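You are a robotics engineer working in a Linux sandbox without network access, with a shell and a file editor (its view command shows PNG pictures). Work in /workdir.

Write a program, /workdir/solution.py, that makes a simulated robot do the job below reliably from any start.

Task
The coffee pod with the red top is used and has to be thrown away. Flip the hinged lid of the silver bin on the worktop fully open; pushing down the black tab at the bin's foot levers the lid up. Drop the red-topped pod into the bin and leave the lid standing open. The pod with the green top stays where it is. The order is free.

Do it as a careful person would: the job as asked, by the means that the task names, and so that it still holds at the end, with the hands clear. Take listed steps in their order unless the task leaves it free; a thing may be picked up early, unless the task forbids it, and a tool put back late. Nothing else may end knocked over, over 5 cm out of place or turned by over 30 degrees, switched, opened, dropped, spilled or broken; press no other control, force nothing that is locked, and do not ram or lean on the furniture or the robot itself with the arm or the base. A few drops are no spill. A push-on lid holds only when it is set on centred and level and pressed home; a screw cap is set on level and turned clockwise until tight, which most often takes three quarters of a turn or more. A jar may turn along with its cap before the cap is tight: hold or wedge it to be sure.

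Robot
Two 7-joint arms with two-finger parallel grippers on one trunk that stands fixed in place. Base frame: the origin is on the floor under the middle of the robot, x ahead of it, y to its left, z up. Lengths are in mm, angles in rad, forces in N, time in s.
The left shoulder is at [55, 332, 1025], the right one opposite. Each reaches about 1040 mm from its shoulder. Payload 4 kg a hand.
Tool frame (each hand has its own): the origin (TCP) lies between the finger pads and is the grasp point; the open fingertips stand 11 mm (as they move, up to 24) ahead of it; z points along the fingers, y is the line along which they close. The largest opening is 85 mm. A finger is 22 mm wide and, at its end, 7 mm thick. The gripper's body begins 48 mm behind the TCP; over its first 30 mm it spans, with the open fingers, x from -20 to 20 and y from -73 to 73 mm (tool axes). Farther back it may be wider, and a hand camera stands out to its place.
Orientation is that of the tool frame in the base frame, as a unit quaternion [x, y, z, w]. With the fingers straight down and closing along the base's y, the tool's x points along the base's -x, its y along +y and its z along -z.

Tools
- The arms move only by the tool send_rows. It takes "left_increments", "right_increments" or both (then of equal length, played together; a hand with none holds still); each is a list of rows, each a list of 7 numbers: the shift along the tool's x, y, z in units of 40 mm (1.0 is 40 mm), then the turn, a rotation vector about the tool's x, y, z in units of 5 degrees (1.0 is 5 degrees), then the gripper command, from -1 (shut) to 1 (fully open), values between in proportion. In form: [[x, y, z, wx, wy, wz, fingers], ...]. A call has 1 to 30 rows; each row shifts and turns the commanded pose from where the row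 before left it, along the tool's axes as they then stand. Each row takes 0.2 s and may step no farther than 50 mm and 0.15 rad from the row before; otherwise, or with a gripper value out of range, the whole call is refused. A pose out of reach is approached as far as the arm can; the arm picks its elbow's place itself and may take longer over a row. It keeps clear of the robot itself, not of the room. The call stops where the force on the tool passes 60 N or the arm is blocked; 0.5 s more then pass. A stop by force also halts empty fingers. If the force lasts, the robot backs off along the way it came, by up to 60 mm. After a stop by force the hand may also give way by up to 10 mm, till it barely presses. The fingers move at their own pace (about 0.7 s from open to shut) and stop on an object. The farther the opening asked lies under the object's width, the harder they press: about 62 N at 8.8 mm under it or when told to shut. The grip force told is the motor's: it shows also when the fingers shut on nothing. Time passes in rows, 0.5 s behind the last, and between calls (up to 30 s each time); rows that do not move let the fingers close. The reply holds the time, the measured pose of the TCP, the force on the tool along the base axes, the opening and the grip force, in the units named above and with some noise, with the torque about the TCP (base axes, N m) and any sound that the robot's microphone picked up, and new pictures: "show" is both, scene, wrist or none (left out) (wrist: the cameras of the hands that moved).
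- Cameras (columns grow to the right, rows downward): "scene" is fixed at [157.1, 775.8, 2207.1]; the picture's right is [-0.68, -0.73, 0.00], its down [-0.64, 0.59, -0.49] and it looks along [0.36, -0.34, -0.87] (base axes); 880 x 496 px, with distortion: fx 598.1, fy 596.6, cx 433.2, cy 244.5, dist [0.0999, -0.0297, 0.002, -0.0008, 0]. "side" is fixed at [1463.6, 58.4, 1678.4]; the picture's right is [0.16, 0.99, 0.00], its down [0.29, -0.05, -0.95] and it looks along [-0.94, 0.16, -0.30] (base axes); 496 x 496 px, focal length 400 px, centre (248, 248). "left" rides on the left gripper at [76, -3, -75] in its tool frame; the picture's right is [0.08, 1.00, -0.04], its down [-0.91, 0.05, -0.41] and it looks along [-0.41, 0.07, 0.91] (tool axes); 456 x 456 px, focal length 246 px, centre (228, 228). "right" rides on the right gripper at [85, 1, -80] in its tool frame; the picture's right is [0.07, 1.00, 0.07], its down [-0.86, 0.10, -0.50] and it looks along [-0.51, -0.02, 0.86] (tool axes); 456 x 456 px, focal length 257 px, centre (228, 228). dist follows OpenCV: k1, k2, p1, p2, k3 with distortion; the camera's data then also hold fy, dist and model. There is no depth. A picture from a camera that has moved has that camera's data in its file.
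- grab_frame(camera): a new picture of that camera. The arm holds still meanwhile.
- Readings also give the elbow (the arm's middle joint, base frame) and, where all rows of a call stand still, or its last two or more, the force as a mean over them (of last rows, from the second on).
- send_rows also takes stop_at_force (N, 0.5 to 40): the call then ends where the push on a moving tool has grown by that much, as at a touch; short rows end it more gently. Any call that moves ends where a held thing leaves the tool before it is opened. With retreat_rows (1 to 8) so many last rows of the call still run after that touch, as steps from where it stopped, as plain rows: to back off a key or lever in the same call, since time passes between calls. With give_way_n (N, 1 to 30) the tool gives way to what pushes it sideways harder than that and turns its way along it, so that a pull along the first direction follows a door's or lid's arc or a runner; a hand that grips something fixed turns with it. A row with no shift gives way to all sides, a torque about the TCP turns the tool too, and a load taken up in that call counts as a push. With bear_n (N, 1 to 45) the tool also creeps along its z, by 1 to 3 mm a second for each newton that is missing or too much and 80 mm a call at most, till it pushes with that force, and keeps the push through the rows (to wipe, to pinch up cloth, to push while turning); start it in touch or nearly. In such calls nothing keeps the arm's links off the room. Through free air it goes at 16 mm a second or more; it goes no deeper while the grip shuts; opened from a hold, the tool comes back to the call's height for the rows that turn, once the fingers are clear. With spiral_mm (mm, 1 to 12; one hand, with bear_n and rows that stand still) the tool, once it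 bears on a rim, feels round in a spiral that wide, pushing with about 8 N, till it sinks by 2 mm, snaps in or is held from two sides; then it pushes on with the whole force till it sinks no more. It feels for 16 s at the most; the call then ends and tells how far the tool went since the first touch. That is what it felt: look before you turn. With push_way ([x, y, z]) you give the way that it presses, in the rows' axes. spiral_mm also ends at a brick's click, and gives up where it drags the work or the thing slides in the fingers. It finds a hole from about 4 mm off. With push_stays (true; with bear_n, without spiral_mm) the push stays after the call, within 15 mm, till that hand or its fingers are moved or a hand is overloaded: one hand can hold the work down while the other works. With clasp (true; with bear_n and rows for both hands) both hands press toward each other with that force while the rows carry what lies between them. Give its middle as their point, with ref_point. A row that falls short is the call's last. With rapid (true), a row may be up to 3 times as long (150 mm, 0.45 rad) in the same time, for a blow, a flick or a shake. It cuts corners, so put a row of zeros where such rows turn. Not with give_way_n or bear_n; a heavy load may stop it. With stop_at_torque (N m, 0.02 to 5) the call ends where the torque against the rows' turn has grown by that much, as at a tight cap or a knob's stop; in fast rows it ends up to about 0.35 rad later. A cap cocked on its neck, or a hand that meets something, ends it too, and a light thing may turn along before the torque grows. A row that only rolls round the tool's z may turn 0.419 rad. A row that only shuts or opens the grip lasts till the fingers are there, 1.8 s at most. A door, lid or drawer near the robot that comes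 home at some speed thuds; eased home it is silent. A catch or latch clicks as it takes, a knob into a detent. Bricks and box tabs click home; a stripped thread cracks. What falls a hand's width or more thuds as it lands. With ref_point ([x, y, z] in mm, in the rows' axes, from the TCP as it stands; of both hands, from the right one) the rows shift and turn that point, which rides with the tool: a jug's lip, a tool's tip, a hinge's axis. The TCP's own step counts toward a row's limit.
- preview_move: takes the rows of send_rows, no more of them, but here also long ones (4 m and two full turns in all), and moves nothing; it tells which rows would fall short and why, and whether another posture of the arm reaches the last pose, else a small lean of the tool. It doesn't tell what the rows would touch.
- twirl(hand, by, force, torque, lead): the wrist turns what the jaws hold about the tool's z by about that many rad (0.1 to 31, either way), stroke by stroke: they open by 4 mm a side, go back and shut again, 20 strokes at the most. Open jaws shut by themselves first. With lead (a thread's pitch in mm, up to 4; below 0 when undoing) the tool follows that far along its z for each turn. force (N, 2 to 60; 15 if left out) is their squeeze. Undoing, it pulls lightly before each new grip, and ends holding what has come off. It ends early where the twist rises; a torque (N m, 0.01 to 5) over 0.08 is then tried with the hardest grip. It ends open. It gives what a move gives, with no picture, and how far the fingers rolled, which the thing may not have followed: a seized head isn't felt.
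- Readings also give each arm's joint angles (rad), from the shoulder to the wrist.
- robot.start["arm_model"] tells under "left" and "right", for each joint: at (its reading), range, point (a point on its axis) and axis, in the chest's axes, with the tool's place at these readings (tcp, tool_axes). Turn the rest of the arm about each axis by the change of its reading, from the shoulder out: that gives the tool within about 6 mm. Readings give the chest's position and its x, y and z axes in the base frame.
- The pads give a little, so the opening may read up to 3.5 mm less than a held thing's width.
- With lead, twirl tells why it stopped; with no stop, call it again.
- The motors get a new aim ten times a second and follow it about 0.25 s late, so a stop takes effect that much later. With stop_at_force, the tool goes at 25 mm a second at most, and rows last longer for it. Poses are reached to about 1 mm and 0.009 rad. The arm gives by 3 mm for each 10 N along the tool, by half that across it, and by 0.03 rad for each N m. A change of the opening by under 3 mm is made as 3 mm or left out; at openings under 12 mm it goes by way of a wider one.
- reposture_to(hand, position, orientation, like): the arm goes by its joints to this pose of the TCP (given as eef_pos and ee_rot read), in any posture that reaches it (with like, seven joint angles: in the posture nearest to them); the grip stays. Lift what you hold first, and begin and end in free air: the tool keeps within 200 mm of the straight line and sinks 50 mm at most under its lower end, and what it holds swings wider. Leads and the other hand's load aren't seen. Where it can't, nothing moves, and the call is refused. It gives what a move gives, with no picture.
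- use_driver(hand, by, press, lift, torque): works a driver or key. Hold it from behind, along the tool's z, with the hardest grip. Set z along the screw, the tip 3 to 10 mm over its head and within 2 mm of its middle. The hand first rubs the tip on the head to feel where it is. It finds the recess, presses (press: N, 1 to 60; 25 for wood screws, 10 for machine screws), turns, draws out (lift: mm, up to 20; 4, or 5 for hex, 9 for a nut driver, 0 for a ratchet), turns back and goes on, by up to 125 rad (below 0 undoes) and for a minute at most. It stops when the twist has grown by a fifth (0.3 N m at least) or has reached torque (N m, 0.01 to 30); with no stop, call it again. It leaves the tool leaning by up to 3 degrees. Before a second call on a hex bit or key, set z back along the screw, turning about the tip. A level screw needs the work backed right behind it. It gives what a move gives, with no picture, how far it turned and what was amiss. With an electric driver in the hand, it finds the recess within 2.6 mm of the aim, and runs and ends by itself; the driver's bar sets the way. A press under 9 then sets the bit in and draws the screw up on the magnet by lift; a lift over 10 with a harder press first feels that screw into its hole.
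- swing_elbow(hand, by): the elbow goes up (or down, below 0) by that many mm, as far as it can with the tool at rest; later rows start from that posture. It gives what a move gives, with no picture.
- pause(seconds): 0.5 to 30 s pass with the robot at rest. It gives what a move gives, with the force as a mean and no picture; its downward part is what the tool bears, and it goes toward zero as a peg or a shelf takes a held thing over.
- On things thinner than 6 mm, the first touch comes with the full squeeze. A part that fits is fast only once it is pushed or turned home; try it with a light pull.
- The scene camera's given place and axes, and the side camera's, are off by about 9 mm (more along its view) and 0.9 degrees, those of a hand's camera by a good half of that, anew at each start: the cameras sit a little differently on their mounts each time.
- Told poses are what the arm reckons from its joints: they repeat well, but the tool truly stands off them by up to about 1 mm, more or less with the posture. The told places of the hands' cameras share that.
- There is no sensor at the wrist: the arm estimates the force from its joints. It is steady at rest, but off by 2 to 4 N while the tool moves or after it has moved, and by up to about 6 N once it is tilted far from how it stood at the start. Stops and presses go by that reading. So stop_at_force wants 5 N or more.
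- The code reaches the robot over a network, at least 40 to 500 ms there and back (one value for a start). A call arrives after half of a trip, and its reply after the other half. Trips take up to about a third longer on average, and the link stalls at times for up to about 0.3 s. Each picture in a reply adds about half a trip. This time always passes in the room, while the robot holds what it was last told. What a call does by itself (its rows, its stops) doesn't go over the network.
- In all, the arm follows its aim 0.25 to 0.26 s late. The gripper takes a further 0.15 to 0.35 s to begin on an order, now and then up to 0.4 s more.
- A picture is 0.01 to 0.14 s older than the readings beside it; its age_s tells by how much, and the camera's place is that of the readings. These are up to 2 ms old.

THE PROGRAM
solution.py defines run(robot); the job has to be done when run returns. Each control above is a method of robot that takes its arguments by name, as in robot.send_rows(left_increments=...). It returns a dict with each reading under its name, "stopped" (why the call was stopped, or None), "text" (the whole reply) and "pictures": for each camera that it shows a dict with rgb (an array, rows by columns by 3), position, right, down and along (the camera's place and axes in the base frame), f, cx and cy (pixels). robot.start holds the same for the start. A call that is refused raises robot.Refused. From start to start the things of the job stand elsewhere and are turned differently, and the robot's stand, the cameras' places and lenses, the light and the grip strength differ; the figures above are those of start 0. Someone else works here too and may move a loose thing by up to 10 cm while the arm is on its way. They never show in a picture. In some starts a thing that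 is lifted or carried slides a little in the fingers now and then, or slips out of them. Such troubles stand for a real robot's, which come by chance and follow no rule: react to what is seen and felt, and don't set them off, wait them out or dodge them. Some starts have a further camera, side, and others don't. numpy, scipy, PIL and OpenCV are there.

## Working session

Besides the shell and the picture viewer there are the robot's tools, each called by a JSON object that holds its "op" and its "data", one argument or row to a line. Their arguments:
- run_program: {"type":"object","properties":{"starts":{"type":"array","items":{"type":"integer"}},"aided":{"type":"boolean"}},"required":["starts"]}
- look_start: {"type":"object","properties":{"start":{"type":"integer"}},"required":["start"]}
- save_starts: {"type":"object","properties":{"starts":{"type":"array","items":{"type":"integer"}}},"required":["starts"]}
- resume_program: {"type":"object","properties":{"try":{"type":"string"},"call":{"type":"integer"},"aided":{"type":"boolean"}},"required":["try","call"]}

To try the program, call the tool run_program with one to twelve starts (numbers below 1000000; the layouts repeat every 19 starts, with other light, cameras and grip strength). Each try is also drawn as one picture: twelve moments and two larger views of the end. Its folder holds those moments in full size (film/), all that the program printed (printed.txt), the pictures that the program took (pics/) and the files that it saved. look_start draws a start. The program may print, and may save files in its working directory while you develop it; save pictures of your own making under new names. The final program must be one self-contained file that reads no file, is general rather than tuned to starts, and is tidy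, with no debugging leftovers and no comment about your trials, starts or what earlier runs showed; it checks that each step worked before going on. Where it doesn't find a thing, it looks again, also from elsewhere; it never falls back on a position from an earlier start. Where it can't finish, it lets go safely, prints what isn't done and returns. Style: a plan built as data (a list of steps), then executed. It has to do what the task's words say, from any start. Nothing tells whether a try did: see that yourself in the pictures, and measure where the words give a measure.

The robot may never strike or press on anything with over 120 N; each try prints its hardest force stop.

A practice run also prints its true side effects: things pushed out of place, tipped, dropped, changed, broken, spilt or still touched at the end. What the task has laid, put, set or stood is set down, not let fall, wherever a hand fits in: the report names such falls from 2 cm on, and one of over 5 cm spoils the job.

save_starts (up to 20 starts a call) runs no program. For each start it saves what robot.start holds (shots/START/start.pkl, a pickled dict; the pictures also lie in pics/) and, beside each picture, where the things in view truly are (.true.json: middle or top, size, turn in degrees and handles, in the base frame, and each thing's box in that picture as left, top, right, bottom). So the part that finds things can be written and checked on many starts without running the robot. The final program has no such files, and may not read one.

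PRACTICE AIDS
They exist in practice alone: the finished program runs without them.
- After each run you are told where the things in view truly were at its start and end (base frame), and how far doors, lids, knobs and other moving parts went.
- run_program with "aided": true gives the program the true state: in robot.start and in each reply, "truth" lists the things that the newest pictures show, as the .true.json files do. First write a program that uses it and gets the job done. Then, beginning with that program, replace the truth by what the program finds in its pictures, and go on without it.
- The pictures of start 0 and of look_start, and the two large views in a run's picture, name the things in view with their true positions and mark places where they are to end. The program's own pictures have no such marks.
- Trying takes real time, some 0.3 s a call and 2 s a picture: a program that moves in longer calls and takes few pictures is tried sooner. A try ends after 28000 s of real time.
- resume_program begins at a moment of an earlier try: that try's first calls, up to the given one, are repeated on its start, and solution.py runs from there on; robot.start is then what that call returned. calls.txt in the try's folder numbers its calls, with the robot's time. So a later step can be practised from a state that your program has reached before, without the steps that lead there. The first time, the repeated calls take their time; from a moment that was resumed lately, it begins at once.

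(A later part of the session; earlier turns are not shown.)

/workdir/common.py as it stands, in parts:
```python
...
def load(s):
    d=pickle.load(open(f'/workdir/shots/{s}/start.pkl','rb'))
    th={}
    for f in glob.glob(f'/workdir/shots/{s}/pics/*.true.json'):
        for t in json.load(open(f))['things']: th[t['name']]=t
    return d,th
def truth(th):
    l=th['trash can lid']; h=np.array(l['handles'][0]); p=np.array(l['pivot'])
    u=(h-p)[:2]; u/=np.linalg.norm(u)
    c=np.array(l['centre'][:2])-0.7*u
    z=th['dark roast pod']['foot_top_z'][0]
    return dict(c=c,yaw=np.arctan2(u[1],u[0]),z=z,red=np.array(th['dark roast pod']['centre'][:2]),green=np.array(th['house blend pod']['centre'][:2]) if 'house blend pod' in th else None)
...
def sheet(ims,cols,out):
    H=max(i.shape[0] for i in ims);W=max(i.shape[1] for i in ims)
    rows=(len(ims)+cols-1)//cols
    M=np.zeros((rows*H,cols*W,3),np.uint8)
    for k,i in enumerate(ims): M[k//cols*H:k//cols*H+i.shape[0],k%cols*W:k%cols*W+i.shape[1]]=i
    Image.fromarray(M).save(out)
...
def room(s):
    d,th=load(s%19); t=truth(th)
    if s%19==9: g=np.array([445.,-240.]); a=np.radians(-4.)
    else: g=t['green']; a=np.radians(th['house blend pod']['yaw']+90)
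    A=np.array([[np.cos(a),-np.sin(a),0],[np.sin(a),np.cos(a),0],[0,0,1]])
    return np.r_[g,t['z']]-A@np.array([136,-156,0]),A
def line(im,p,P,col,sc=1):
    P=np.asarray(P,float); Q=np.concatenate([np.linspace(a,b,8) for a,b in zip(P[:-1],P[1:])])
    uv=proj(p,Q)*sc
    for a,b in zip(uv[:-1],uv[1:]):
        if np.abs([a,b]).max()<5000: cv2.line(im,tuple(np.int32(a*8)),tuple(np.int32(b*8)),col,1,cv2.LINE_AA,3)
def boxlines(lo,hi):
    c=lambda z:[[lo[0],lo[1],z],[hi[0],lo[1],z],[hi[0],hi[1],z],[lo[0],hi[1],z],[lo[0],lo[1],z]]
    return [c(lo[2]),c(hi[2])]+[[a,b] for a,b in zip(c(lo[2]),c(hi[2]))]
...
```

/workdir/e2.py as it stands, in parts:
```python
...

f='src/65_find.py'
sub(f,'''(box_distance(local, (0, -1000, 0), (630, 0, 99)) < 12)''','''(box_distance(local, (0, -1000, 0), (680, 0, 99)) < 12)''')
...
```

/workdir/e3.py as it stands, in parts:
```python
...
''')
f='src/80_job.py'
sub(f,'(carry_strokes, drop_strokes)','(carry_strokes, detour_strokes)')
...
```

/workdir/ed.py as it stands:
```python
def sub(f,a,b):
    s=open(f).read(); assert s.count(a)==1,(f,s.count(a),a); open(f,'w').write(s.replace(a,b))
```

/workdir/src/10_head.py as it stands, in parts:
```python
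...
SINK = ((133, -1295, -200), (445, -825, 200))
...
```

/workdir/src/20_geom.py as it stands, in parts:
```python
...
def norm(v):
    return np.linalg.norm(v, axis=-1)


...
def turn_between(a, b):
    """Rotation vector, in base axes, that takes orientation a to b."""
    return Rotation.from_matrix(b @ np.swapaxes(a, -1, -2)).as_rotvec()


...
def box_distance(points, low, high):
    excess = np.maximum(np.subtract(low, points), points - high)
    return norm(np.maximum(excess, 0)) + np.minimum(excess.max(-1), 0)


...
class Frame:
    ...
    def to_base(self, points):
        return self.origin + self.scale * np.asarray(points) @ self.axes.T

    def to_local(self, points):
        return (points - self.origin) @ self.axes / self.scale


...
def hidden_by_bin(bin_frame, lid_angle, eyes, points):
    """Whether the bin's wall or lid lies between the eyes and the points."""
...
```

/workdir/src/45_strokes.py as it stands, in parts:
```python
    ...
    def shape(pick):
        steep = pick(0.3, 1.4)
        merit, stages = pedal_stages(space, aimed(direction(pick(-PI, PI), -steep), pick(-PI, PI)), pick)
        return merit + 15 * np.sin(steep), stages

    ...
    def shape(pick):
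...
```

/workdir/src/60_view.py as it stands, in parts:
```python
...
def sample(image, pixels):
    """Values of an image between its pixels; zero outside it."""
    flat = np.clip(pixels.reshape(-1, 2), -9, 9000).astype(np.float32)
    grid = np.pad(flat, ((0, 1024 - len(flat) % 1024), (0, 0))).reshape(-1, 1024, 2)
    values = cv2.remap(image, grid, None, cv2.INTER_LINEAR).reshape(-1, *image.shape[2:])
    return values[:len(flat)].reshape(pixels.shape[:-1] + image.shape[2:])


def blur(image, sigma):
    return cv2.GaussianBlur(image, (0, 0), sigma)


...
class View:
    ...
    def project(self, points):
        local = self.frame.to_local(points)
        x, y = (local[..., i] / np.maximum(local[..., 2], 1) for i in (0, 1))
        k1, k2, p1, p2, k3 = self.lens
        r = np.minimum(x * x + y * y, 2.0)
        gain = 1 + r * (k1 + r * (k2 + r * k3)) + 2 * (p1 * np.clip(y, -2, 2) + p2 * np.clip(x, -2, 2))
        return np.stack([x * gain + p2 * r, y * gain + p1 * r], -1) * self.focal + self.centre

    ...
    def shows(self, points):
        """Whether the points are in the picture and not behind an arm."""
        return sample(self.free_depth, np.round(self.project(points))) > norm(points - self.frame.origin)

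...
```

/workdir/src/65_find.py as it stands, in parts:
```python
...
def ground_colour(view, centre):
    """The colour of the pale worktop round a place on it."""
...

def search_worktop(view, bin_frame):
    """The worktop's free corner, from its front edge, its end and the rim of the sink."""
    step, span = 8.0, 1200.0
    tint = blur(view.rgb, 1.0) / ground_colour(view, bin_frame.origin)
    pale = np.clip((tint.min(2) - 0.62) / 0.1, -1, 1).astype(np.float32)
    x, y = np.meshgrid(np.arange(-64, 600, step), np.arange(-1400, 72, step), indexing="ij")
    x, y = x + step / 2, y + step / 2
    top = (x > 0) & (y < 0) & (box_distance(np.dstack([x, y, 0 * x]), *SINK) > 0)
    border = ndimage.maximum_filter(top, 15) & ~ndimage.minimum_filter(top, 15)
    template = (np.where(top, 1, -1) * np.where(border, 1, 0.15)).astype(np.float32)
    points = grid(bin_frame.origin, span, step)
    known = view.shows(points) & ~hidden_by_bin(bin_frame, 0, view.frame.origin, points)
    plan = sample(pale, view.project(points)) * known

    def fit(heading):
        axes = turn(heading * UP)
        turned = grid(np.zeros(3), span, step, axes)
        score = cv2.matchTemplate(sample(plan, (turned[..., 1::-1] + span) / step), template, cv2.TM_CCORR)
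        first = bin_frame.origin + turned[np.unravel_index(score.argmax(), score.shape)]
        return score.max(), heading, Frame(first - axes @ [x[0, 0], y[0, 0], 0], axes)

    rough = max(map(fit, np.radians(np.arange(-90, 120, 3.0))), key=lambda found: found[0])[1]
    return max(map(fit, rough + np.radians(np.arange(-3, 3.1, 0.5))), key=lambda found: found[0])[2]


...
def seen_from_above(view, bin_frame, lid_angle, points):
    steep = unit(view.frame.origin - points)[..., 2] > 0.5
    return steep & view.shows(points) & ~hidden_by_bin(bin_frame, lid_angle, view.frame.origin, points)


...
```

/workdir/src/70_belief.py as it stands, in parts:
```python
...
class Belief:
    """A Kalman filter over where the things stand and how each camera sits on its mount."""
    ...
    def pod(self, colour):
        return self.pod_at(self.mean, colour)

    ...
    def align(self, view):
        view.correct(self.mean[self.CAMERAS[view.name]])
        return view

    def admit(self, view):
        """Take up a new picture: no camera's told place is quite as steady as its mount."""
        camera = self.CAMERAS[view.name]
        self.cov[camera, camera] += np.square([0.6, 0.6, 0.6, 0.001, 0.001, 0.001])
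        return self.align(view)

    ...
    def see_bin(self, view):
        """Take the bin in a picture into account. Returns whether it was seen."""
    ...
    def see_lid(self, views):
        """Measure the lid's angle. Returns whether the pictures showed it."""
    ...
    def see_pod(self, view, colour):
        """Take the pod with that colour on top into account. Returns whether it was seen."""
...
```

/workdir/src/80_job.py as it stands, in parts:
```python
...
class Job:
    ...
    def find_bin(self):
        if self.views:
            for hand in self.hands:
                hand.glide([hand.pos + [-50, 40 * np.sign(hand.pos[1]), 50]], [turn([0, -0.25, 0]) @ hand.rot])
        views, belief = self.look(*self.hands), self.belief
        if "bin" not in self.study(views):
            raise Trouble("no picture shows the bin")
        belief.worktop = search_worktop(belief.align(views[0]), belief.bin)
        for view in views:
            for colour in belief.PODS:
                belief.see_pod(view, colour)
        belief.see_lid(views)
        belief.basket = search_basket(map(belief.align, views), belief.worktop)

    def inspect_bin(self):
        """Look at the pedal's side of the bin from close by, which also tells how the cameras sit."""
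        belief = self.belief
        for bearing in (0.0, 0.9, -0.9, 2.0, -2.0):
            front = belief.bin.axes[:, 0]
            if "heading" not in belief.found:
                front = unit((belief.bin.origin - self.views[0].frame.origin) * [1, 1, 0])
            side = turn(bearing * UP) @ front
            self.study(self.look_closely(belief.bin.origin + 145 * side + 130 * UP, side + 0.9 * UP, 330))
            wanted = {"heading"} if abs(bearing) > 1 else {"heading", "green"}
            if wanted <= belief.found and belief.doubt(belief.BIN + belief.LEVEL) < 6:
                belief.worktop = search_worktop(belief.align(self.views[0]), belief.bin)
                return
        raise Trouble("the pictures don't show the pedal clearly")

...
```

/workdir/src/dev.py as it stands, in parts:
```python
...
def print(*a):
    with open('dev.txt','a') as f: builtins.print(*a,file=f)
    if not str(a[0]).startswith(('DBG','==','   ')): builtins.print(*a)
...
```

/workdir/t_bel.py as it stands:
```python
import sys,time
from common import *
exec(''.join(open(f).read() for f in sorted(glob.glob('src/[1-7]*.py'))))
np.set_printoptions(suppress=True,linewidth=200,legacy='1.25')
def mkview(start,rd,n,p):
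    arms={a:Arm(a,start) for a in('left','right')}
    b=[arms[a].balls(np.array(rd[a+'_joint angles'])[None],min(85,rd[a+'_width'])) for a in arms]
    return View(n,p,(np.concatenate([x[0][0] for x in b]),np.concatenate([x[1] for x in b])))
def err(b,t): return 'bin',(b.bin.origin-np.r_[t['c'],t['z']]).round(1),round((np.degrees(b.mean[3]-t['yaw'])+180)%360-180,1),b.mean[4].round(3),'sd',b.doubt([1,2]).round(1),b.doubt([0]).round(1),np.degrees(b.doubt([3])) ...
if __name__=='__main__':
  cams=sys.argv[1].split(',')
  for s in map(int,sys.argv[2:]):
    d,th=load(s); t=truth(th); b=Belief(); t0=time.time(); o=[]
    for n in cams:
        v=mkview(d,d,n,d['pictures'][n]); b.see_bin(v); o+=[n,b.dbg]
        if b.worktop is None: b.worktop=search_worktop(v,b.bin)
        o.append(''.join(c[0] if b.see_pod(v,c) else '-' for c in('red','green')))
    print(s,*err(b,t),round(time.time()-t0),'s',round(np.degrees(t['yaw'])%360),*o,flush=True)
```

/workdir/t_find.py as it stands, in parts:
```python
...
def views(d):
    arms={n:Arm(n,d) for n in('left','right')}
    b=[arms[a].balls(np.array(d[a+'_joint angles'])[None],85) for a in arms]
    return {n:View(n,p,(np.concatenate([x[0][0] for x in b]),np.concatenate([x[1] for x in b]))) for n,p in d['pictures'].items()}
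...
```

{"op": "save_starts", "data": {
  "starts": [1057,1058,1059,1060,1061,1062,1063,1064,1065,1066,1067,1068,1069,1070,1071,1072,1073,1074,1075,1076]
}}

```text
shots/1057: start.pkl, pics/000_scene.true.json, pics/000_right.true.json, pics/000_left.true.json, pics/000_side.true.json
shots/1058: start.pkl, pics/000_scene.true.json, pics/000_right.true.json, pics/000_left.true.json, pics/000_side.true.json
shots/1059: start.pkl, pics/000_scene.true.json, pics/000_right.true.json, pics/000_left.true.json, pics/000_side.true.json
shots/1060: start.pkl, pics/000_scene.true.json, pics/000_right.true.json, pics/000_left.true.json, pics/000_side.true.json
shots/1061: start.pkl, pics/000_scene.true.json, pics/000_right.true.json, pics/000_left.true.json, pics/000_side.true.json
shots/1062: start.pkl, pics/000_scene.true.json, pics/000_right.true.json, pics/000_left.true.json, pics/000_side.true.json
shots/1063: start.pkl, pics/000_scene.true.json, pics/000_right.true.json, pics/000_left.true.json, pics/000_side.true.json
shots/1064: start.pkl, pics/000_scene.true.json, pics/000_right.true.json, pics/000_left.true.json, pics/000_side.true.json
shots/1065: start.pkl, pics/000_scene.true.json, pics/000_right.true.json, pics/000_left.true.json, pics/000_side.true.json
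shots/1066: start.pkl, pics/000_scene.true.json, pics/000_right.true.json, pics/000_left.true.json, pics/000_side.true.json
shots/1067: start.pkl, pics/000_scene.true.json, pics/000_right.true.json, pics/000_left.true.json, pics/000_side.true.json
shots/1068: start.pkl, pics/000_scene.true.json, pics/000_right.true.json, pics/000_left.true.json, pics/000_side.true.json
shots/1069: start.pkl, pics/000_scene.true.json, pics/000_right.true.json, pics/000_left.true.json, pics/000_side.true.json
shots/1070: start.pkl, pics/000_scene.true.json, pics/000_right.true.json, pics/000_left.true.json, pics/000_side.true.json
shots/1071: start.pkl, pics/000_scene.true.json, pics/000_right.true.json, pics/000_left.true.json, pics/000_side.true.json
shots/1072: start.pkl, pics/000_scene.true.json, pics/000_right.true.json, pics/000_left.true.json, pics/000_side.true.json
shots/1073: start.pkl, pics/000_scene.true.json, pics/000_right.true.json, pics/000_left.true.json, pics/000_side.true.json
shots/1074: start.pkl, pics/000_scene.true.json, pics/000_right.true.json, pics/000_left.true.json, pics/000_side.true.json
shots/1075: start.pkl, pics/000_scene.true.json, pics/000_right.true.json, pics/000_left.true.json, pics/000_side.true.json
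shots/1076: start.pkl, pics/000_scene.true.json, pics/000_right.true.json, pics/000_left.true.json, pics/000_side.true.json
```

{"op": "save_starts", "data": {
  "starts": [1077,1078,1079,1080,1081,1082,1083,1084,1085,1086,1087,1088,1089,1090,1091,1092,1093,1094,1095,1096]
}}

```text
shots/1077: start.pkl, pics/000_scene.true.json, pics/000_right.true.json, pics/000_left.true.json, pics/000_side.true.json
shots/1078: start.pkl, pics/000_scene.true.json, pics/000_right.true.json, pics/000_left.true.json, pics/000_side.true.json
shots/1079: start.pkl, pics/000_scene.true.json, pics/000_right.true.json, pics/000_left.true.json, pics/000_side.true.json
shots/1080: start.pkl, pics/000_scene.true.json, pics/000_right.true.json, pics/000_left.true.json, pics/000_side.true.json
shots/1081: start.pkl, pics/000_scene.true.json, pics/000_right.true.json, pics/000_left.true.json, pics/000_side.true.json
shots/1082: start.pkl, pics/000_scene.true.json, pics/000_right.true.json, pics/000_left.true.json, pics/000_side.true.json
shots/1083: start.pkl, pics/000_scene.true.json, pics/000_right.true.json, pics/000_left.true.json, pics/000_side.true.json
shots/1084: start.pkl, pics/000_scene.true.json, pics/000_right.true.json, pics/000_left.true.json, pics/000_side.true.json
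shots/1085: start.pkl, pics/000_scene.true.json, pics/000_right.true.json, pics/000_left.true.json, pics/000_side.true.json
shots/1086: start.pkl, pics/000_scene.true.json, pics/000_right.true.json, pics/000_left.true.json, pics/000_side.true.json
shots/1087: start.pkl, pics/000_scene.true.json, pics/000_right.true.json, pics/000_left.true.json, pics/000_side.true.json
shots/1088: start.pkl, pics/000_scene.true.json, pics/000_right.true.json, pics/000_left.true.json, pics/000_side.true.json
shots/1089: start.pkl, pics/000_scene.true.json, pics/000_right.true.json, pics/000_left.true.json, pics/000_side.true.json
shots/1090: start.pkl, pics/000_scene.true.json, pics/000_right.true.json, pics/000_left.true.json, pics/000_side.true.json
shots/1091: start.pkl, pics/000_scene.true.json, pics/000_right.true.json, pics/000_left.true.json, pics/000_side.true.json
shots/1092: start.pkl, pics/000_scene.true.json, pics/000_right.true.json, pics/000_left.true.json, pics/000_side.true.json
shots/1093: start.pkl, pics/000_scene.true.json, pics/000_right.true.json, pics/000_left.true.json, pics/000_side.true.json
shots/1094: start.pkl, pics/000_scene.true.json, pics/000_right.true.json, pics/000_left.true.json, pics/000_side.true.json
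shots/1095: start.pkl, pics/000_scene.true.json, pics/000_right.true.json, pics/000_left.true.json, pics/000_side.true.json
shots/1096: start.pkl, pics/000_scene.true.json, pics/000_right.true.json, pics/000_left.true.json, pics/000_side.true.json
```

{"op": "save_starts", "data": {
  "starts": [1097,1098,1099,1100,1101,1102,1103,1104,1105,1106,1107,1108,1109,1110,1111,1112,1113,1114,1115,1116]
}}

```text
shots/1097: start.pkl, pics/000_scene.true.json, pics/000_right.true.json, pics/000_left.true.json, pics/000_side.true.json
shots/1098: start.pkl, pics/000_scene.true.json, pics/000_right.true.json, pics/000_left.true.json, pics/000_side.true.json
shots/1099: start.pkl, pics/000_scene.true.json, pics/000_right.true.json, pics/000_left.true.json, pics/000_side.true.json
shots/1100: start.pkl, pics/000_scene.true.json, pics/000_right.true.json, pics/000_left.true.json, pics/000_side.true.json
shots/1101: start.pkl, pics/000_scene.true.json, pics/000_right.true.json, pics/000_left.true.json, pics/000_side.true.json
shots/1102: start.pkl, pics/000_scene.true.json, pics/000_right.true.json, pics/000_left.true.json, pics/000_side.true.json
shots/1103: start.pkl, pics/000_scene.true.json, pics/000_right.true.json, pics/000_left.true.json, pics/000_side.true.json
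shots/1104: start.pkl, pics/000_scene.true.json, pics/000_right.true.json, pics/000_left.true.json, pics/000_side.true.json
shots/1105: start.pkl, pics/000_scene.true.json, pics/000_right.true.json, pics/000_left.true.json, pics/000_side.true.json
shots/1106: start.pkl, pics/000_scene.true.json, pics/000_right.true.json, pics/000_left.true.json, pics/000_side.true.json
shots/1107: start.pkl, pics/000_scene.true.json, pics/000_right.true.json, pics/000_left.true.json, pics/000_side.true.json
shots/1108: start.pkl, pics/000_scene.true.json, pics/000_right.true.json, pics/000_left.true.json, pics/000_side.true.json
shots/1109: start.pkl, pics/000_scene.true.json, pics/000_right.true.json, pics/000_left.true.json, pics/000_side.true.json
shots/1110: start.pkl, pics/000_scene.true.json, pics/000_right.true.json, pics/000_left.true.json, pics/000_side.true.json
shots/1111: start.pkl, pics/000_scene.true.json, pics/000_right.true.json, pics/000_left.true.json, pics/000_side.true.json
shots/1112: start.pkl, pics/000_scene.true.json, pics/000_right.true.json, pics/000_left.true.json, pics/000_side.true.json
shots/1113: start.pkl, pics/000_scene.true.json, pics/000_right.true.json, pics/000_left.true.json, pics/000_side.true.json
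shots/1114: start.pkl, pics/000_scene.true.json, pics/000_right.true.json, pics/000_left.true.json, pics/000_side.true.json
shots/1115: start.pkl, pics/000_scene.true.json, pics/000_right.true.json, pics/000_left.true.json, pics/000_side.true.json
shots/1116: start.pkl, pics/000_scene.true.json, pics/000_right.true.json, pics/000_left.true.json, pics/000_side.true.json
```

```bash
cd /workdir; cat > mkbel.py <<'E'
# first belief (bin only) for each saved start, with and without the side camera
from t_bel import *
import os
S=sorted(int(os.path.basename(d)) for d in glob.glob('shots/*'))[int(sys.argv[1])::2]
for s in S:
    if os.path.exists(f'shots/{s}/bel.pkl') and len(sys.argv)<3: continue
    d,th=load(s); b=Belief(); o=[]
    for n in ('scene','side','left','right'):
        if n in d['pictures'] and (n!='side' or s%3): v=b.admit(mkview(d,d,n,d['pictures'][n])); o.append(n[:2]*b.see_bin(v))
    pickle.dump((b.mean,b.cov,b.found),open(f'shots/{s}/bel.pkl','wb'))
    t=truth(load(s%19)[1]); t['z']=[x for x in th.values() if 'pod' in x['name']][0]['foot_top_z'][0]
    print(s,s%19,*err(b,t)[:-2],o,sorted(b.found),flush=True)
E
(OMP_NUM_THREADS=1 python mkbel.py 0 > v/b0.txt 2>&1 &  OMP_NUM_THREADS=1 python mkbel.py 1 > v/b1.txt 2>&1; wait); cat v/b0.txt v/b1.txt | sort -n | python -c "
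import sys,re
for l in sys.stdin:
    m=re.search(r'bin \[(.*?)\] (\S+)',l)
    if not m: print(l); continue
    e=[float(x) for x in m[1].split()]
    if max(map(abs,e))>22 or ('heading' in l and abs(float(m[2]))>3) or \"'sc'\" not in l: print(l.strip())
"; cat v/b0.txt v/b1.txt | wc -l; cat v/b0.txt v/b1.txt | grep -vc heading
```

```text
1041 15 bin [-6.3  1.4  5.3] -18.3 0.991 sd 8.3 6.2 0.9 ['sc', 'le', ''] ['bin', 'heading']
1051 6 bin [ 3.4 -2.   0.9] -13.4 1.0 sd 9.1 6.1 1.3 ['sc', 'si', 'le', ''] ['bin', 'heading']
1092 9 bin [ 8.1 -3.1  4.6] -133.8 0.992 sd 13.7 7.3 171.9 ['', '', 'ri'] ['bin']
160
2
```

```bash
cd /workdir && python - <<'E'
from ed import sub
sub('src/65_find.py','''        first = bin_frame.origin + turned[np.unravel_index(score.argmax(), score.shape)]
        return score.max(), heading, Frame(first - axes @ [x[0, 0], y[0, 0], 0], axes)
''','''        corners = bin_frame.origin + turned[:len(score), :score.shape[1]] - axes @ [x[0, 0], y[0, 0], 0]
        bears_bin = box_distance((bin_frame.origin - corners) @ axes, (90, SINK[1][1] + 90, -1), (600, -90, 1)) < 0
        score[~bears_bin | (corners @ axes[:, 0] < 150)] = -np.inf      # the robot stands before the front edge
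        return score.max(), heading, Frame(corners[np.unravel_index(score.argmax(), score.shape)], axes)
''')
E
cat > t_wt.py <<'E'
from t_bel import *
S=sorted(int(d[6:]) for d in glob.glob('shots/*'))[int(sys.argv[1])::2] if len(sys.argv)==2 else list(map(int,sys.argv[2:]))
R={k:room(k) for k in range(19)}
for s in S:
    d,th=load(s); b=Belief(); b.mean,b.cov,b.found=pickle.load(open(f'shots/{s}/bel.pkl','rb'))
    V=[b.align(mkview(d,d,n,d['pictures'][n])) for n in('scene','side','left','right') if n!='side' or s%3]
    t0=time.time(); W=search_worktop(V[0],b.bin); O,A=R[s%19]; T=Frame(O,A)
    P=np.array([[0,0,0],[600,0,0],[0,-900,0],[600,-900,0]]); e=T.to_local(W.to_base(P))-P
    print(s,s%19,round(norm(e[:,:2]).max()),e.mean(0)[:2].round(),np.degrees(turn_between(A,W.axes)[2]).round(1),round(time.time()-t0,1),flush=True)
E
cat > par.sh <<'E'
export OMP_NUM_THREADS=1; python $1 0 > v/b0.txt 2>&1 & python $1 1 > v/b1.txt 2>&1; wait; cat v/b0.txt v/b1.txt > v/b.txt
E
sh par.sh t_wt.py; sort -k3 -n v/b.txt | tail -30; sort -k3 -n v/b.txt | sed -n '40p;80p;120p'
```

```text
259 12 19 [-14.  -1.] -0.5 0.4
6 6 19 [ 6. -8.] -1.0 0.4
1037 11 20 [ 4. 11.] -1.0 0.4
1047 2 20 [ 6. -1.] 1.5 0.4
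1074 10 20 [-8.  7.] 1.0 0.3
1082 18 20 [-15.  -5.] 0.5 0.4
7 7 20 [-10.   2.] 1.0 0.3
1076 12 21 [-15.   7.] -0.5 0.4
1088 5 21 [ -1. -18.] -0.5 0.4
1107 5 21 [7. 3.] -1.5 0.4
1013 6 23 [-4. 19.] -0.5 0.4
1053 8 24 [-18.   7.] 0.5 0.3
1086 3 25 [-19.  -8.] -0.5 0.4
1106 4 25 [-16.  -2.] -1.0 0.4
1057 12 26 [-23.  13.] 0.0 0.3
18 18 27 [ -1. -20.] 1.0 0.4
1095 12 30 [-25.  -3.] -0.5 0.4
12 12 30 [-16.  14.] -1.0 0.4
1019 12 31 [-16.  21.] -0.5 0.4
1059 14 33 [-3. 25.] -1.0 0.4
23 4 33 [-17. -23.] -0.5 0.4
28 9 47 [-22.  -7.] -2.5 0.4
1054 9 49 [-22.  -4.] -3.0 0.3
9 9 49 [-26.  -5.] -2.5 0.4
1016 9 51 [-35. -13.] -1.5 0.4
1073 9 51 [-27.  -8.] -2.5 0.3
1035 9 52 [-19.  -5.] -3.5 0.4
1111 9 57 [-19. -15.] -3.5 0.4
1092 9 84 [-44. -26.] -3.5 0.4
250 3 124 [-12. 114.] -1.5 0.4
1096 13 9 [-3. -3.] 0.5 0.4
1052 7 13 [ 2. -9.] 0.5 0.3
30 11 17 [12.  1.] -0.5 0.4
```

```bash
cd /workdir && python - <<'E'
from ed import sub
sub('src/65_find.py','''def search_worktop(view, bin_frame):''','''def search_worktop(views, bin_frame):''')
sub('src/65_find.py','''    tint = blur(view.rgb, 1.0) / ground_colour(view, bin_frame.origin)
    pale = np.clip((tint.min(2) - 0.62) / 0.1, -1, 1).astype(np.float32)
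    x, y''','''    x, y''')
sub('src/65_find.py','''    known = view.shows(points) & ~hidden_by_bin(bin_frame, 0, view.frame.origin, points)
    plan = sample(pale, view.project(points)) * known
''','''    plan = np.zeros(points.shape[:2], np.float32)
    for view in views:
        tint = blur(view.rgb, 1.0) / ground_colour(view, bin_frame.origin)
        pale = np.clip(np.minimum(tint.min(2) - 0.62, 1.35 - tint.min(2)) / 0.1, -1, 1).astype(np.float32)
        plan += sample(pale, view.project(points)) * seen_from_above(view, bin_frame, 0, points)
    plan = plan.clip(-1, 1)
''')
sub('t_wt.py','search_worktop(V[0],','search_worktop([V[i] for i in eval(os.environ.get("W","range(len(V))"))],')
sub('t_wt.py','from t_bel import *','from t_bel import *\nimport os')
E
W="[0]" sh par.sh t_wt.py; sort -k3 -n v/b.txt | tail -16; sort -k3 -n v/b.txt | sed -n '40p;80p;120p';  sh par.sh t_wt.py; sort -k3 -n v/b.txt | tail -20; sort -k3 -n v/b.txt | sed -n '40p;80p;120p'
```

```text
18 18 27 [ -1. -20.] 1.0 0.4
1095 12 30 [-25.  -3.] -0.5 0.4
12 12 30 [-16.  14.] -1.0 0.4
1019 12 31 [-16.  21.] -0.5 0.4
1059 14 33 [-3. 25.] -1.0 0.4
23 4 33 [-17. -23.] -0.5 0.4
28 9 47 [-22.  -7.] -2.5 0.4
1054 9 49 [-22.  -4.] -3.0 0.4
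9 9 49 [-26.  -5.] -2.5 0.4
1016 9 51 [-35. -13.] -1.5 0.4
1073 9 51 [-27.  -8.] -2.5 0.4
1035 9 52 [-19.  -5.] -3.5 0.4
1040 14 53 [-8. 52.] 0.0 0.4
1111 9 57 [-19. -15.] -3.5 0.4
1092 9 84 [-44. -26.] -3.5 0.4
250 3 124 [-12. 114.] -1.5 0.4
1096 13 9 [-3. -3.] 0.5 0.4
1052 7 13 [ 2. -9.] 0.5 0.4
32 13 17 [-12.   2.] 0.5 0.4
12 12 26 [-16.   6.] -1.0 0.5
259 12 26 [-15.   7.] -1.0 0.6
1060 15 27 [-16.   7.] -1.0 0.6
1095 12 27 [-18.  -3.] -1.0 0.6
1003 15 29 [-16.   2.] 1.5 0.6
32 13 29 [-20.   3.] 1.0 0.6
1019 12 31 [-16.  21.] -0.5 0.6
1052 7 31 [-13.  -0.] 2.0 0.6
23 4 33 [-17. -23.] -0.5 0.6
1050 5 36 [-8.  9.] -2.5 0.6
1026 0 38 [-20. -12.] 1.5 0.5
22 3 47 [-29.   4.] 2.0 0.6
28 9 47 [-22.  -7.] -2.5 0.6
9 9 49 [-26.  -5.] -2.5 0.6
1054 9 51 [-29.  -3.] -2.5 0.6
1073 9 51 [-27.  -8.] -2.5 0.6
1035 9 53 [-26.  -4.] -3.0 0.5
1016 9 55 [-29. -13.] -2.5 0.6
1111 9 60 [-33. -14.] -2.5 0.6
1092 9 73 [-42. -26.] -2.5 0.5
1056 11 10 [  1. -10.] 0.0 0.5
7 7 15 [-11.   2.] 0.5 0.6
1028 2 21 [-11.  -3.] 1.0 0.6
```

```bash
cd /workdir && python - <<'E'
from ed import sub
sub('src/65_find.py','''    for view in views:
        tint = blur(view.rgb, 1.0) / ground_colour(view, bin_frame.origin)
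        pale = np.clip(np.minimum(tint.min(2) - 0.62, 1.35 - tint.min(2)) / 0.1, -1, 1).astype(np.float32)
        plan += sample(pale, view.project(points)) * seen_from_above(view, bin_frame, 0, points)
''','''    for view in views:
        tint = blur(view.rgb, 1.0) / ground_colour(view, bin_frame.origin)
        pale = np.clip((tint.min(2) - 0.62) / 0.1, -1, 1).astype(np.float32) * (1 if view.name == "scene" else 0.4)
        plan += sample(pale, view.project(points)) * seen_from_above(view, bin_frame, 0, points)
''')
E
sh par.sh t_wt.py; sort -k3 -n v/b.txt | tail -20; sort -k3 -n v/b.txt | sed -n '40p;80p;120p'
cat > t_wt2.py <<'E'
from t_bel import *
ims=[]
for s in map(int,sys.argv[1:]):
    d,th=load(s); b=Belief(); b.mean,b.cov,b.found=pickle.load(open(f'shots/{s}/bel.pkl','rb'))
    V=[b.align(mkview(d,d,n,d['pictures'][n])) for n in('scene','side','left','right') if n!='side' or s%3]
    W=search_worktop(V,b.bin); p={a:(np.array(x) if isinstance(x,list) else x) for a,x in d['pictures']['scene'].items()}; im=p['rgb'].copy()
    for W,col in ((Frame(*room(s)),(0,255,0)),(W,(255,0,0))):
        line(im,p,W.to_base([[600,0,0],[0,0,0],[0,-1400,0]]),col)
        line(im,p,W.to_base(boxlines((*SINK[0][:2],0),(*SINK[1][:2],0))[0]),col)
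    ims.append(im)
sheet(ims,2,'v/a.png')
E
python t_wt2.py 250 1092 1111 23
```

```text
1069 5 22 [-17.  -5.] 0.5 0.5
1018 11 23 [-7. 12.] 1.0 0.5
1029 3 23 [-10. -10.] -1.0 0.5
259 12 24 [-15.  -1.] -1.0 0.5
1086 3 25 [-19.  -8.] -0.5 0.5
1057 12 30 [-16.  12.] -1.0 0.5
1095 12 30 [-25.  -3.] -0.5 0.5
12 12 30 [-16.  14.] -1.0 0.5
1019 12 31 [-16.  21.] -0.5 0.5
1059 14 33 [-3. 25.] -1.0 0.5
23 4 33 [-17. -23.] -0.5 0.5
28 9 47 [-22.  -7.] -2.5 0.5
1054 9 49 [-22.  -4.] -3.0 0.5
9 9 49 [-26.  -5.] -2.5 0.5
1073 9 51 [-27.  -8.] -2.5 0.5
1035 9 53 [-26.  -4.] -3.0 0.5
1016 9 55 [-29. -13.] -2.5 0.5
1111 9 58 [-26. -15.] -3.0 0.5
1092 9 79 [-43. -26.] -3.0 0.5
250 3 106 [-13.  99.] -1.0 0.5
1091 8 9 [-3.  3.] 0.5 0.5
1052 7 13 [ 2. -9.] 0.5 0.5
1079 15 17 [-9. -8.] -0.5 0.5
```

View /workdir/v/a.png

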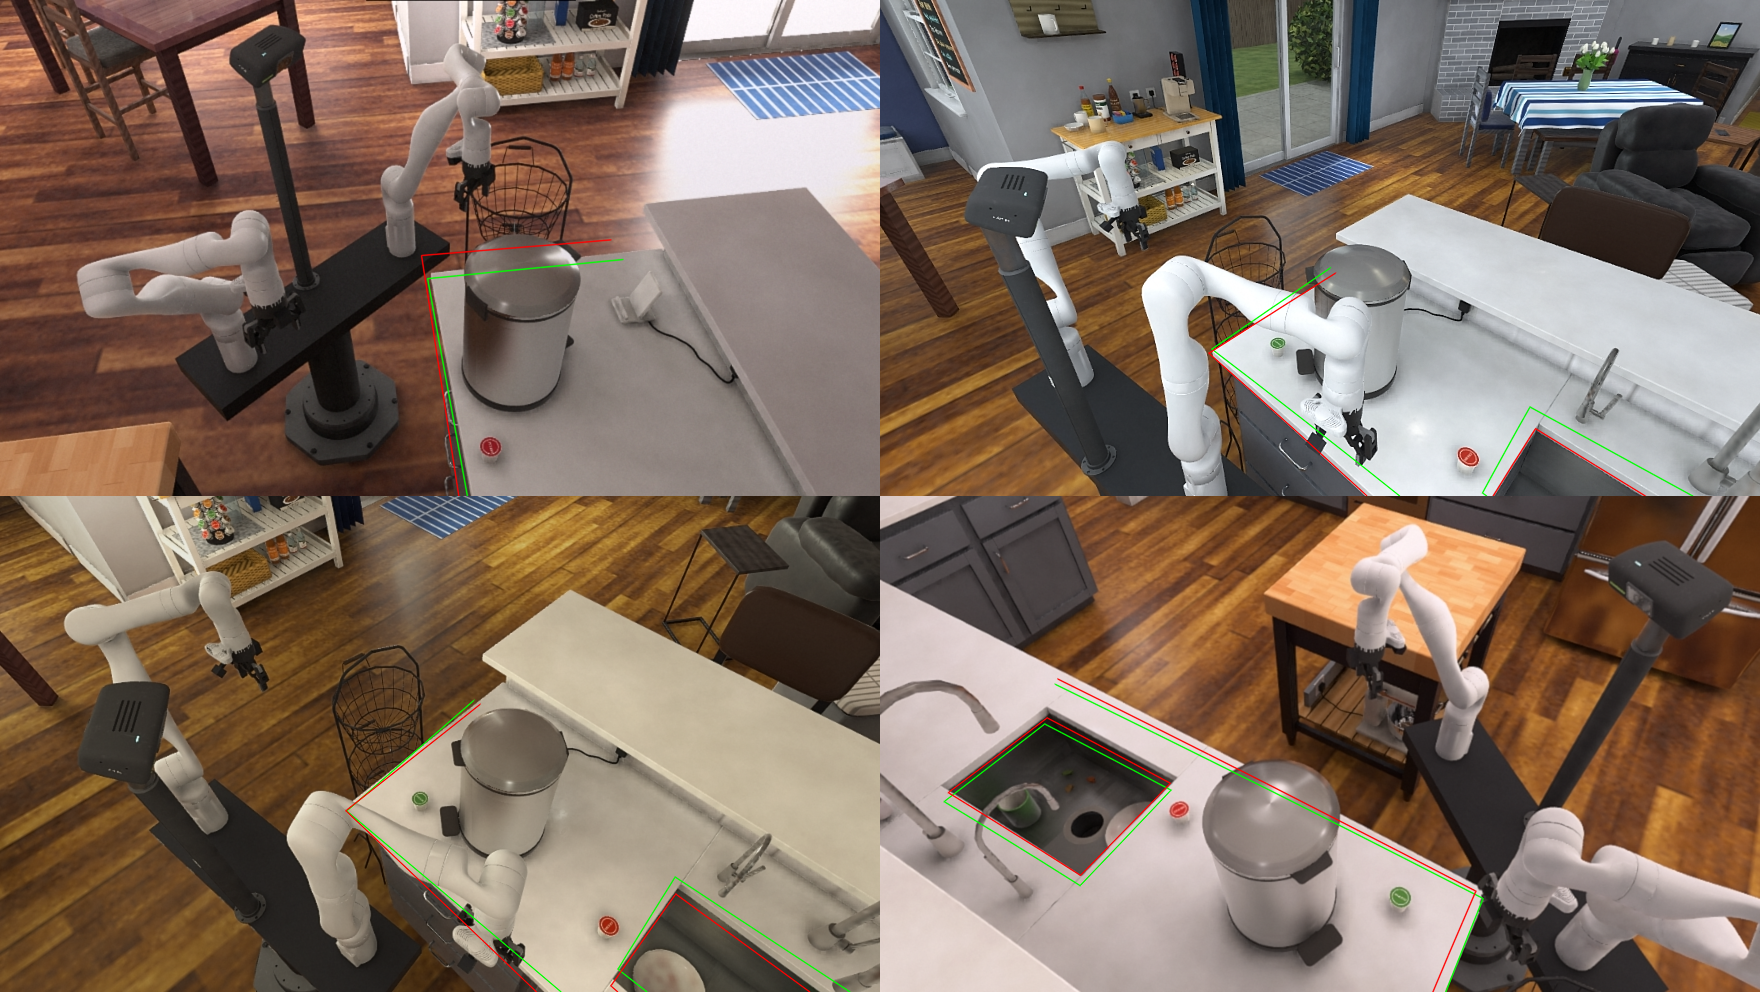

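```bash
cd /workdir && python - <<'E'
from ed import sub
sub('src/65_find.py','''        pale = np.clip((tint.min(2) - 0.62) / 0.1, -1, 1).astype(np.float32) * (1 if view.name == "scene" else 0.4)
        plan += sample(pale, view.project(points)) * seen_from_above(view, bin_frame, 0, points)
''','''        pale = np.clip((tint.min(2) - np.maximum(0.78 * tint.max(2), 0.62)) / 0.1, -1, 1).astype(np.float32)
        weight = seen_from_above(view, bin_frame, 0, points) * (1 if view.name == "scene" else 0.4)
        plan += weight * sample(pale, view.project(points))
''')
sub('common.py',"""    d,th=load(s%19); t=truth(th)
    if s%19==9: g=np.array([445.,-240.]); a=np.radians(-4.)
    else: g=""","""    d,th=load(s%19 if s%19!=9 else 1111); t=truth(th)
    g=""")
E
sh par.sh t_wt.py; sort -k3 -n v/b.txt | tail -12; sort -k3 -n v/b.txt | sed -n '40p;80p;120p'; grep -E "^(250|259) " v/b.txt
```

```text
    R={k:room(k) for k in range(19)}
    R={k:room(k) for k in range(19)}
    g=t['green']; a=np.radians(th['house blend pod']['yaw']+90)
    g=t['green']; a=np.radians(th['house blend pod']['yaw']+90)
  File "/workdir/common.py", line 42, in room
  File "/workdir/common.py", line 42, in room
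  File "/workdir/t_wt.py", line 4, in <module>
  File "/workdir/t_wt.py", line 4, in <module>
KeyError: 'house blend pod'
KeyError: 'house blend pod'
Traceback (most recent call last):
Traceback (most recent call last):
```

```bash
cd /workdir && python - <<'E'
from ed import sub
from common import *
for s in (9,28,1016,1035,1054,1073,1092,1111): print(s,load(s)[1].get('house blend pod',{}).get('centre'),load(s)[1].get('house blend pod',{}).get('yaw'))
sub('common.py',"""    d,th=load(s%19 if s%19!=9 else 1111); t=truth(th)
    g=""","""    d,th=load(s%19); t=truth(th)
    if s%19==9: g=np.array([435.,-244.]); a=np.radians(-6.7)
    else: g=""")
E
sh par.sh t_wt.py; sort -k3 -n v/b.txt | tail -12; sort -k3 -n v/b.txt | sed -n '40p;80p;120p'; grep -E "^(250|259) " v/b.txt
```

```text
9 None None
28 None None
1016 None None
1035 None None
1054 None None
1073 None None
1092 None None
1111 None None
1029 3 23 [-10. -10.] -1.0 0.5
250 3 23 [-14.  12.] -0.5 0.6
259 12 24 [-15.  -1.] -1.0 0.6
1086 3 25 [-19.  -8.] -0.5 0.5
1076 12 26 [-22.  -1.] 0.5 0.6
1092 9 27 [-19. -15.] -0.3 0.5
1057 12 30 [-16.  12.] -1.0 0.6
1095 12 30 [-25.  -3.] -0.5 0.6
12 12 30 [-16.  14.] -1.0 0.5
1019 12 31 [-16.  21.] -0.5 0.6
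1059 14 33 [-3. 25.] -1.0 0.6
23 4 33 [-17. -23.] -0.5 0.6
1004 16 9 [ 3. -8.] -0.0 0.5
1075 11 12 [-11.   5.] 0.0 0.6
26 7 16 [-6.  2.] 1.0 0.6
250 3 23 [-14.  12.] -0.5 0.6
259 12 24 [-15.  -1.] -1.0 0.6
```

```bash
cd /workdir && python - <<'E'
from ed import sub
sub('src/80_job.py','search_worktop(belief.align(views[0]), belief.bin)','search_worktop(map(belief.align, views), belief.bin)')
sub('src/80_job.py','search_worktop(belief.align(self.views[0]), belief.bin)','search_worktop(map(belief.align, self.views), belief.bin)')
E
cat > t_all.py <<'E'
from t_bel import *
S=sorted(int(d[6:]) for d in glob.glob('shots/*'))[int(sys.argv[1])::2] if len(sys.argv)==2 else list(map(int,sys.argv[2:]))
R={k:room(k) for k in range(19)}; T={k:truth(load(k)[1]) for k in range(19)}
for s in S:
    d,th=load(s); b=Belief(); b.mean,b.cov,b.found=pickle.load(open(f'shots/{s}/bel.pkl','rb'))
    V=[b.align(mkview(d,d,n,d['pictures'][n])) for n in('scene','side','left','right') if n!='side' or s%3]
    b.worktop=search_worktop(V,b.bin); tr=dict(red=T[s%19]['red'],green=Frame(*R[s%19]).to_base([136,-156,0])[:2]); o=[]; flag=''
    for v in V:
        x=v.name[:2]+':'
        for c in tr:
            if b.see_pod(v,c):
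                e=norm(b.pod(c).origin[:2]-tr[c]); x+=c[0]+str(round(e))
                if e>35: flag+=' BADPOD'
        o.append(x)
    r=b.see_lid(V)
    if b.lid: flag+=' BADLID'
    if 'red' not in b.found: flag+=' NORED'
    if 'green' not in b.found: flag+=' NOGREEN'
    print(s,s%19,*o,r,b.dbg,flag,flush=True)
E
sh par.sh t_all.py; grep -E "BAD|NO|False|Err" v/b.txt
```

```text
32 13 sc:r7 si:r7 le: ri: True [0.0, 88.0, 24.0]  NOGREEN
1001 13 sc:r3 si:r3 le: ri: True [0.0, 116.0, 23.0]  NOGREEN
1017 10 sc:r21 le:g3 ri: True [64.5, 48.0, 40.0]  BADLID
1035 9 sc:r10 le: ri: True [0.0, 84.0, 53.0]  NOGREEN
1085 2 sc:r6 si:r5 le: ri: True [0.0, 101.0, 28.0]  NOGREEN
1008 1 sc:r3 le:g2 ri: False [5.5, 8.0, 4.0] 
1028 2 sc:r5 si:r3 le: ri: True [0.5, 134.0, 64.0]  NOGREEN
1048 3 sc:r11 si:r10 le: ri: True [0.0, 80.0, 28.0]  NOGREEN
1092 9 sc:r23g19 le: ri: False [0.0, -13.0, -16.0] 
1096 13 sc:r2 si:r1 le: ri: True [0.0, 106.0, 36.0]  NOGREEN
```

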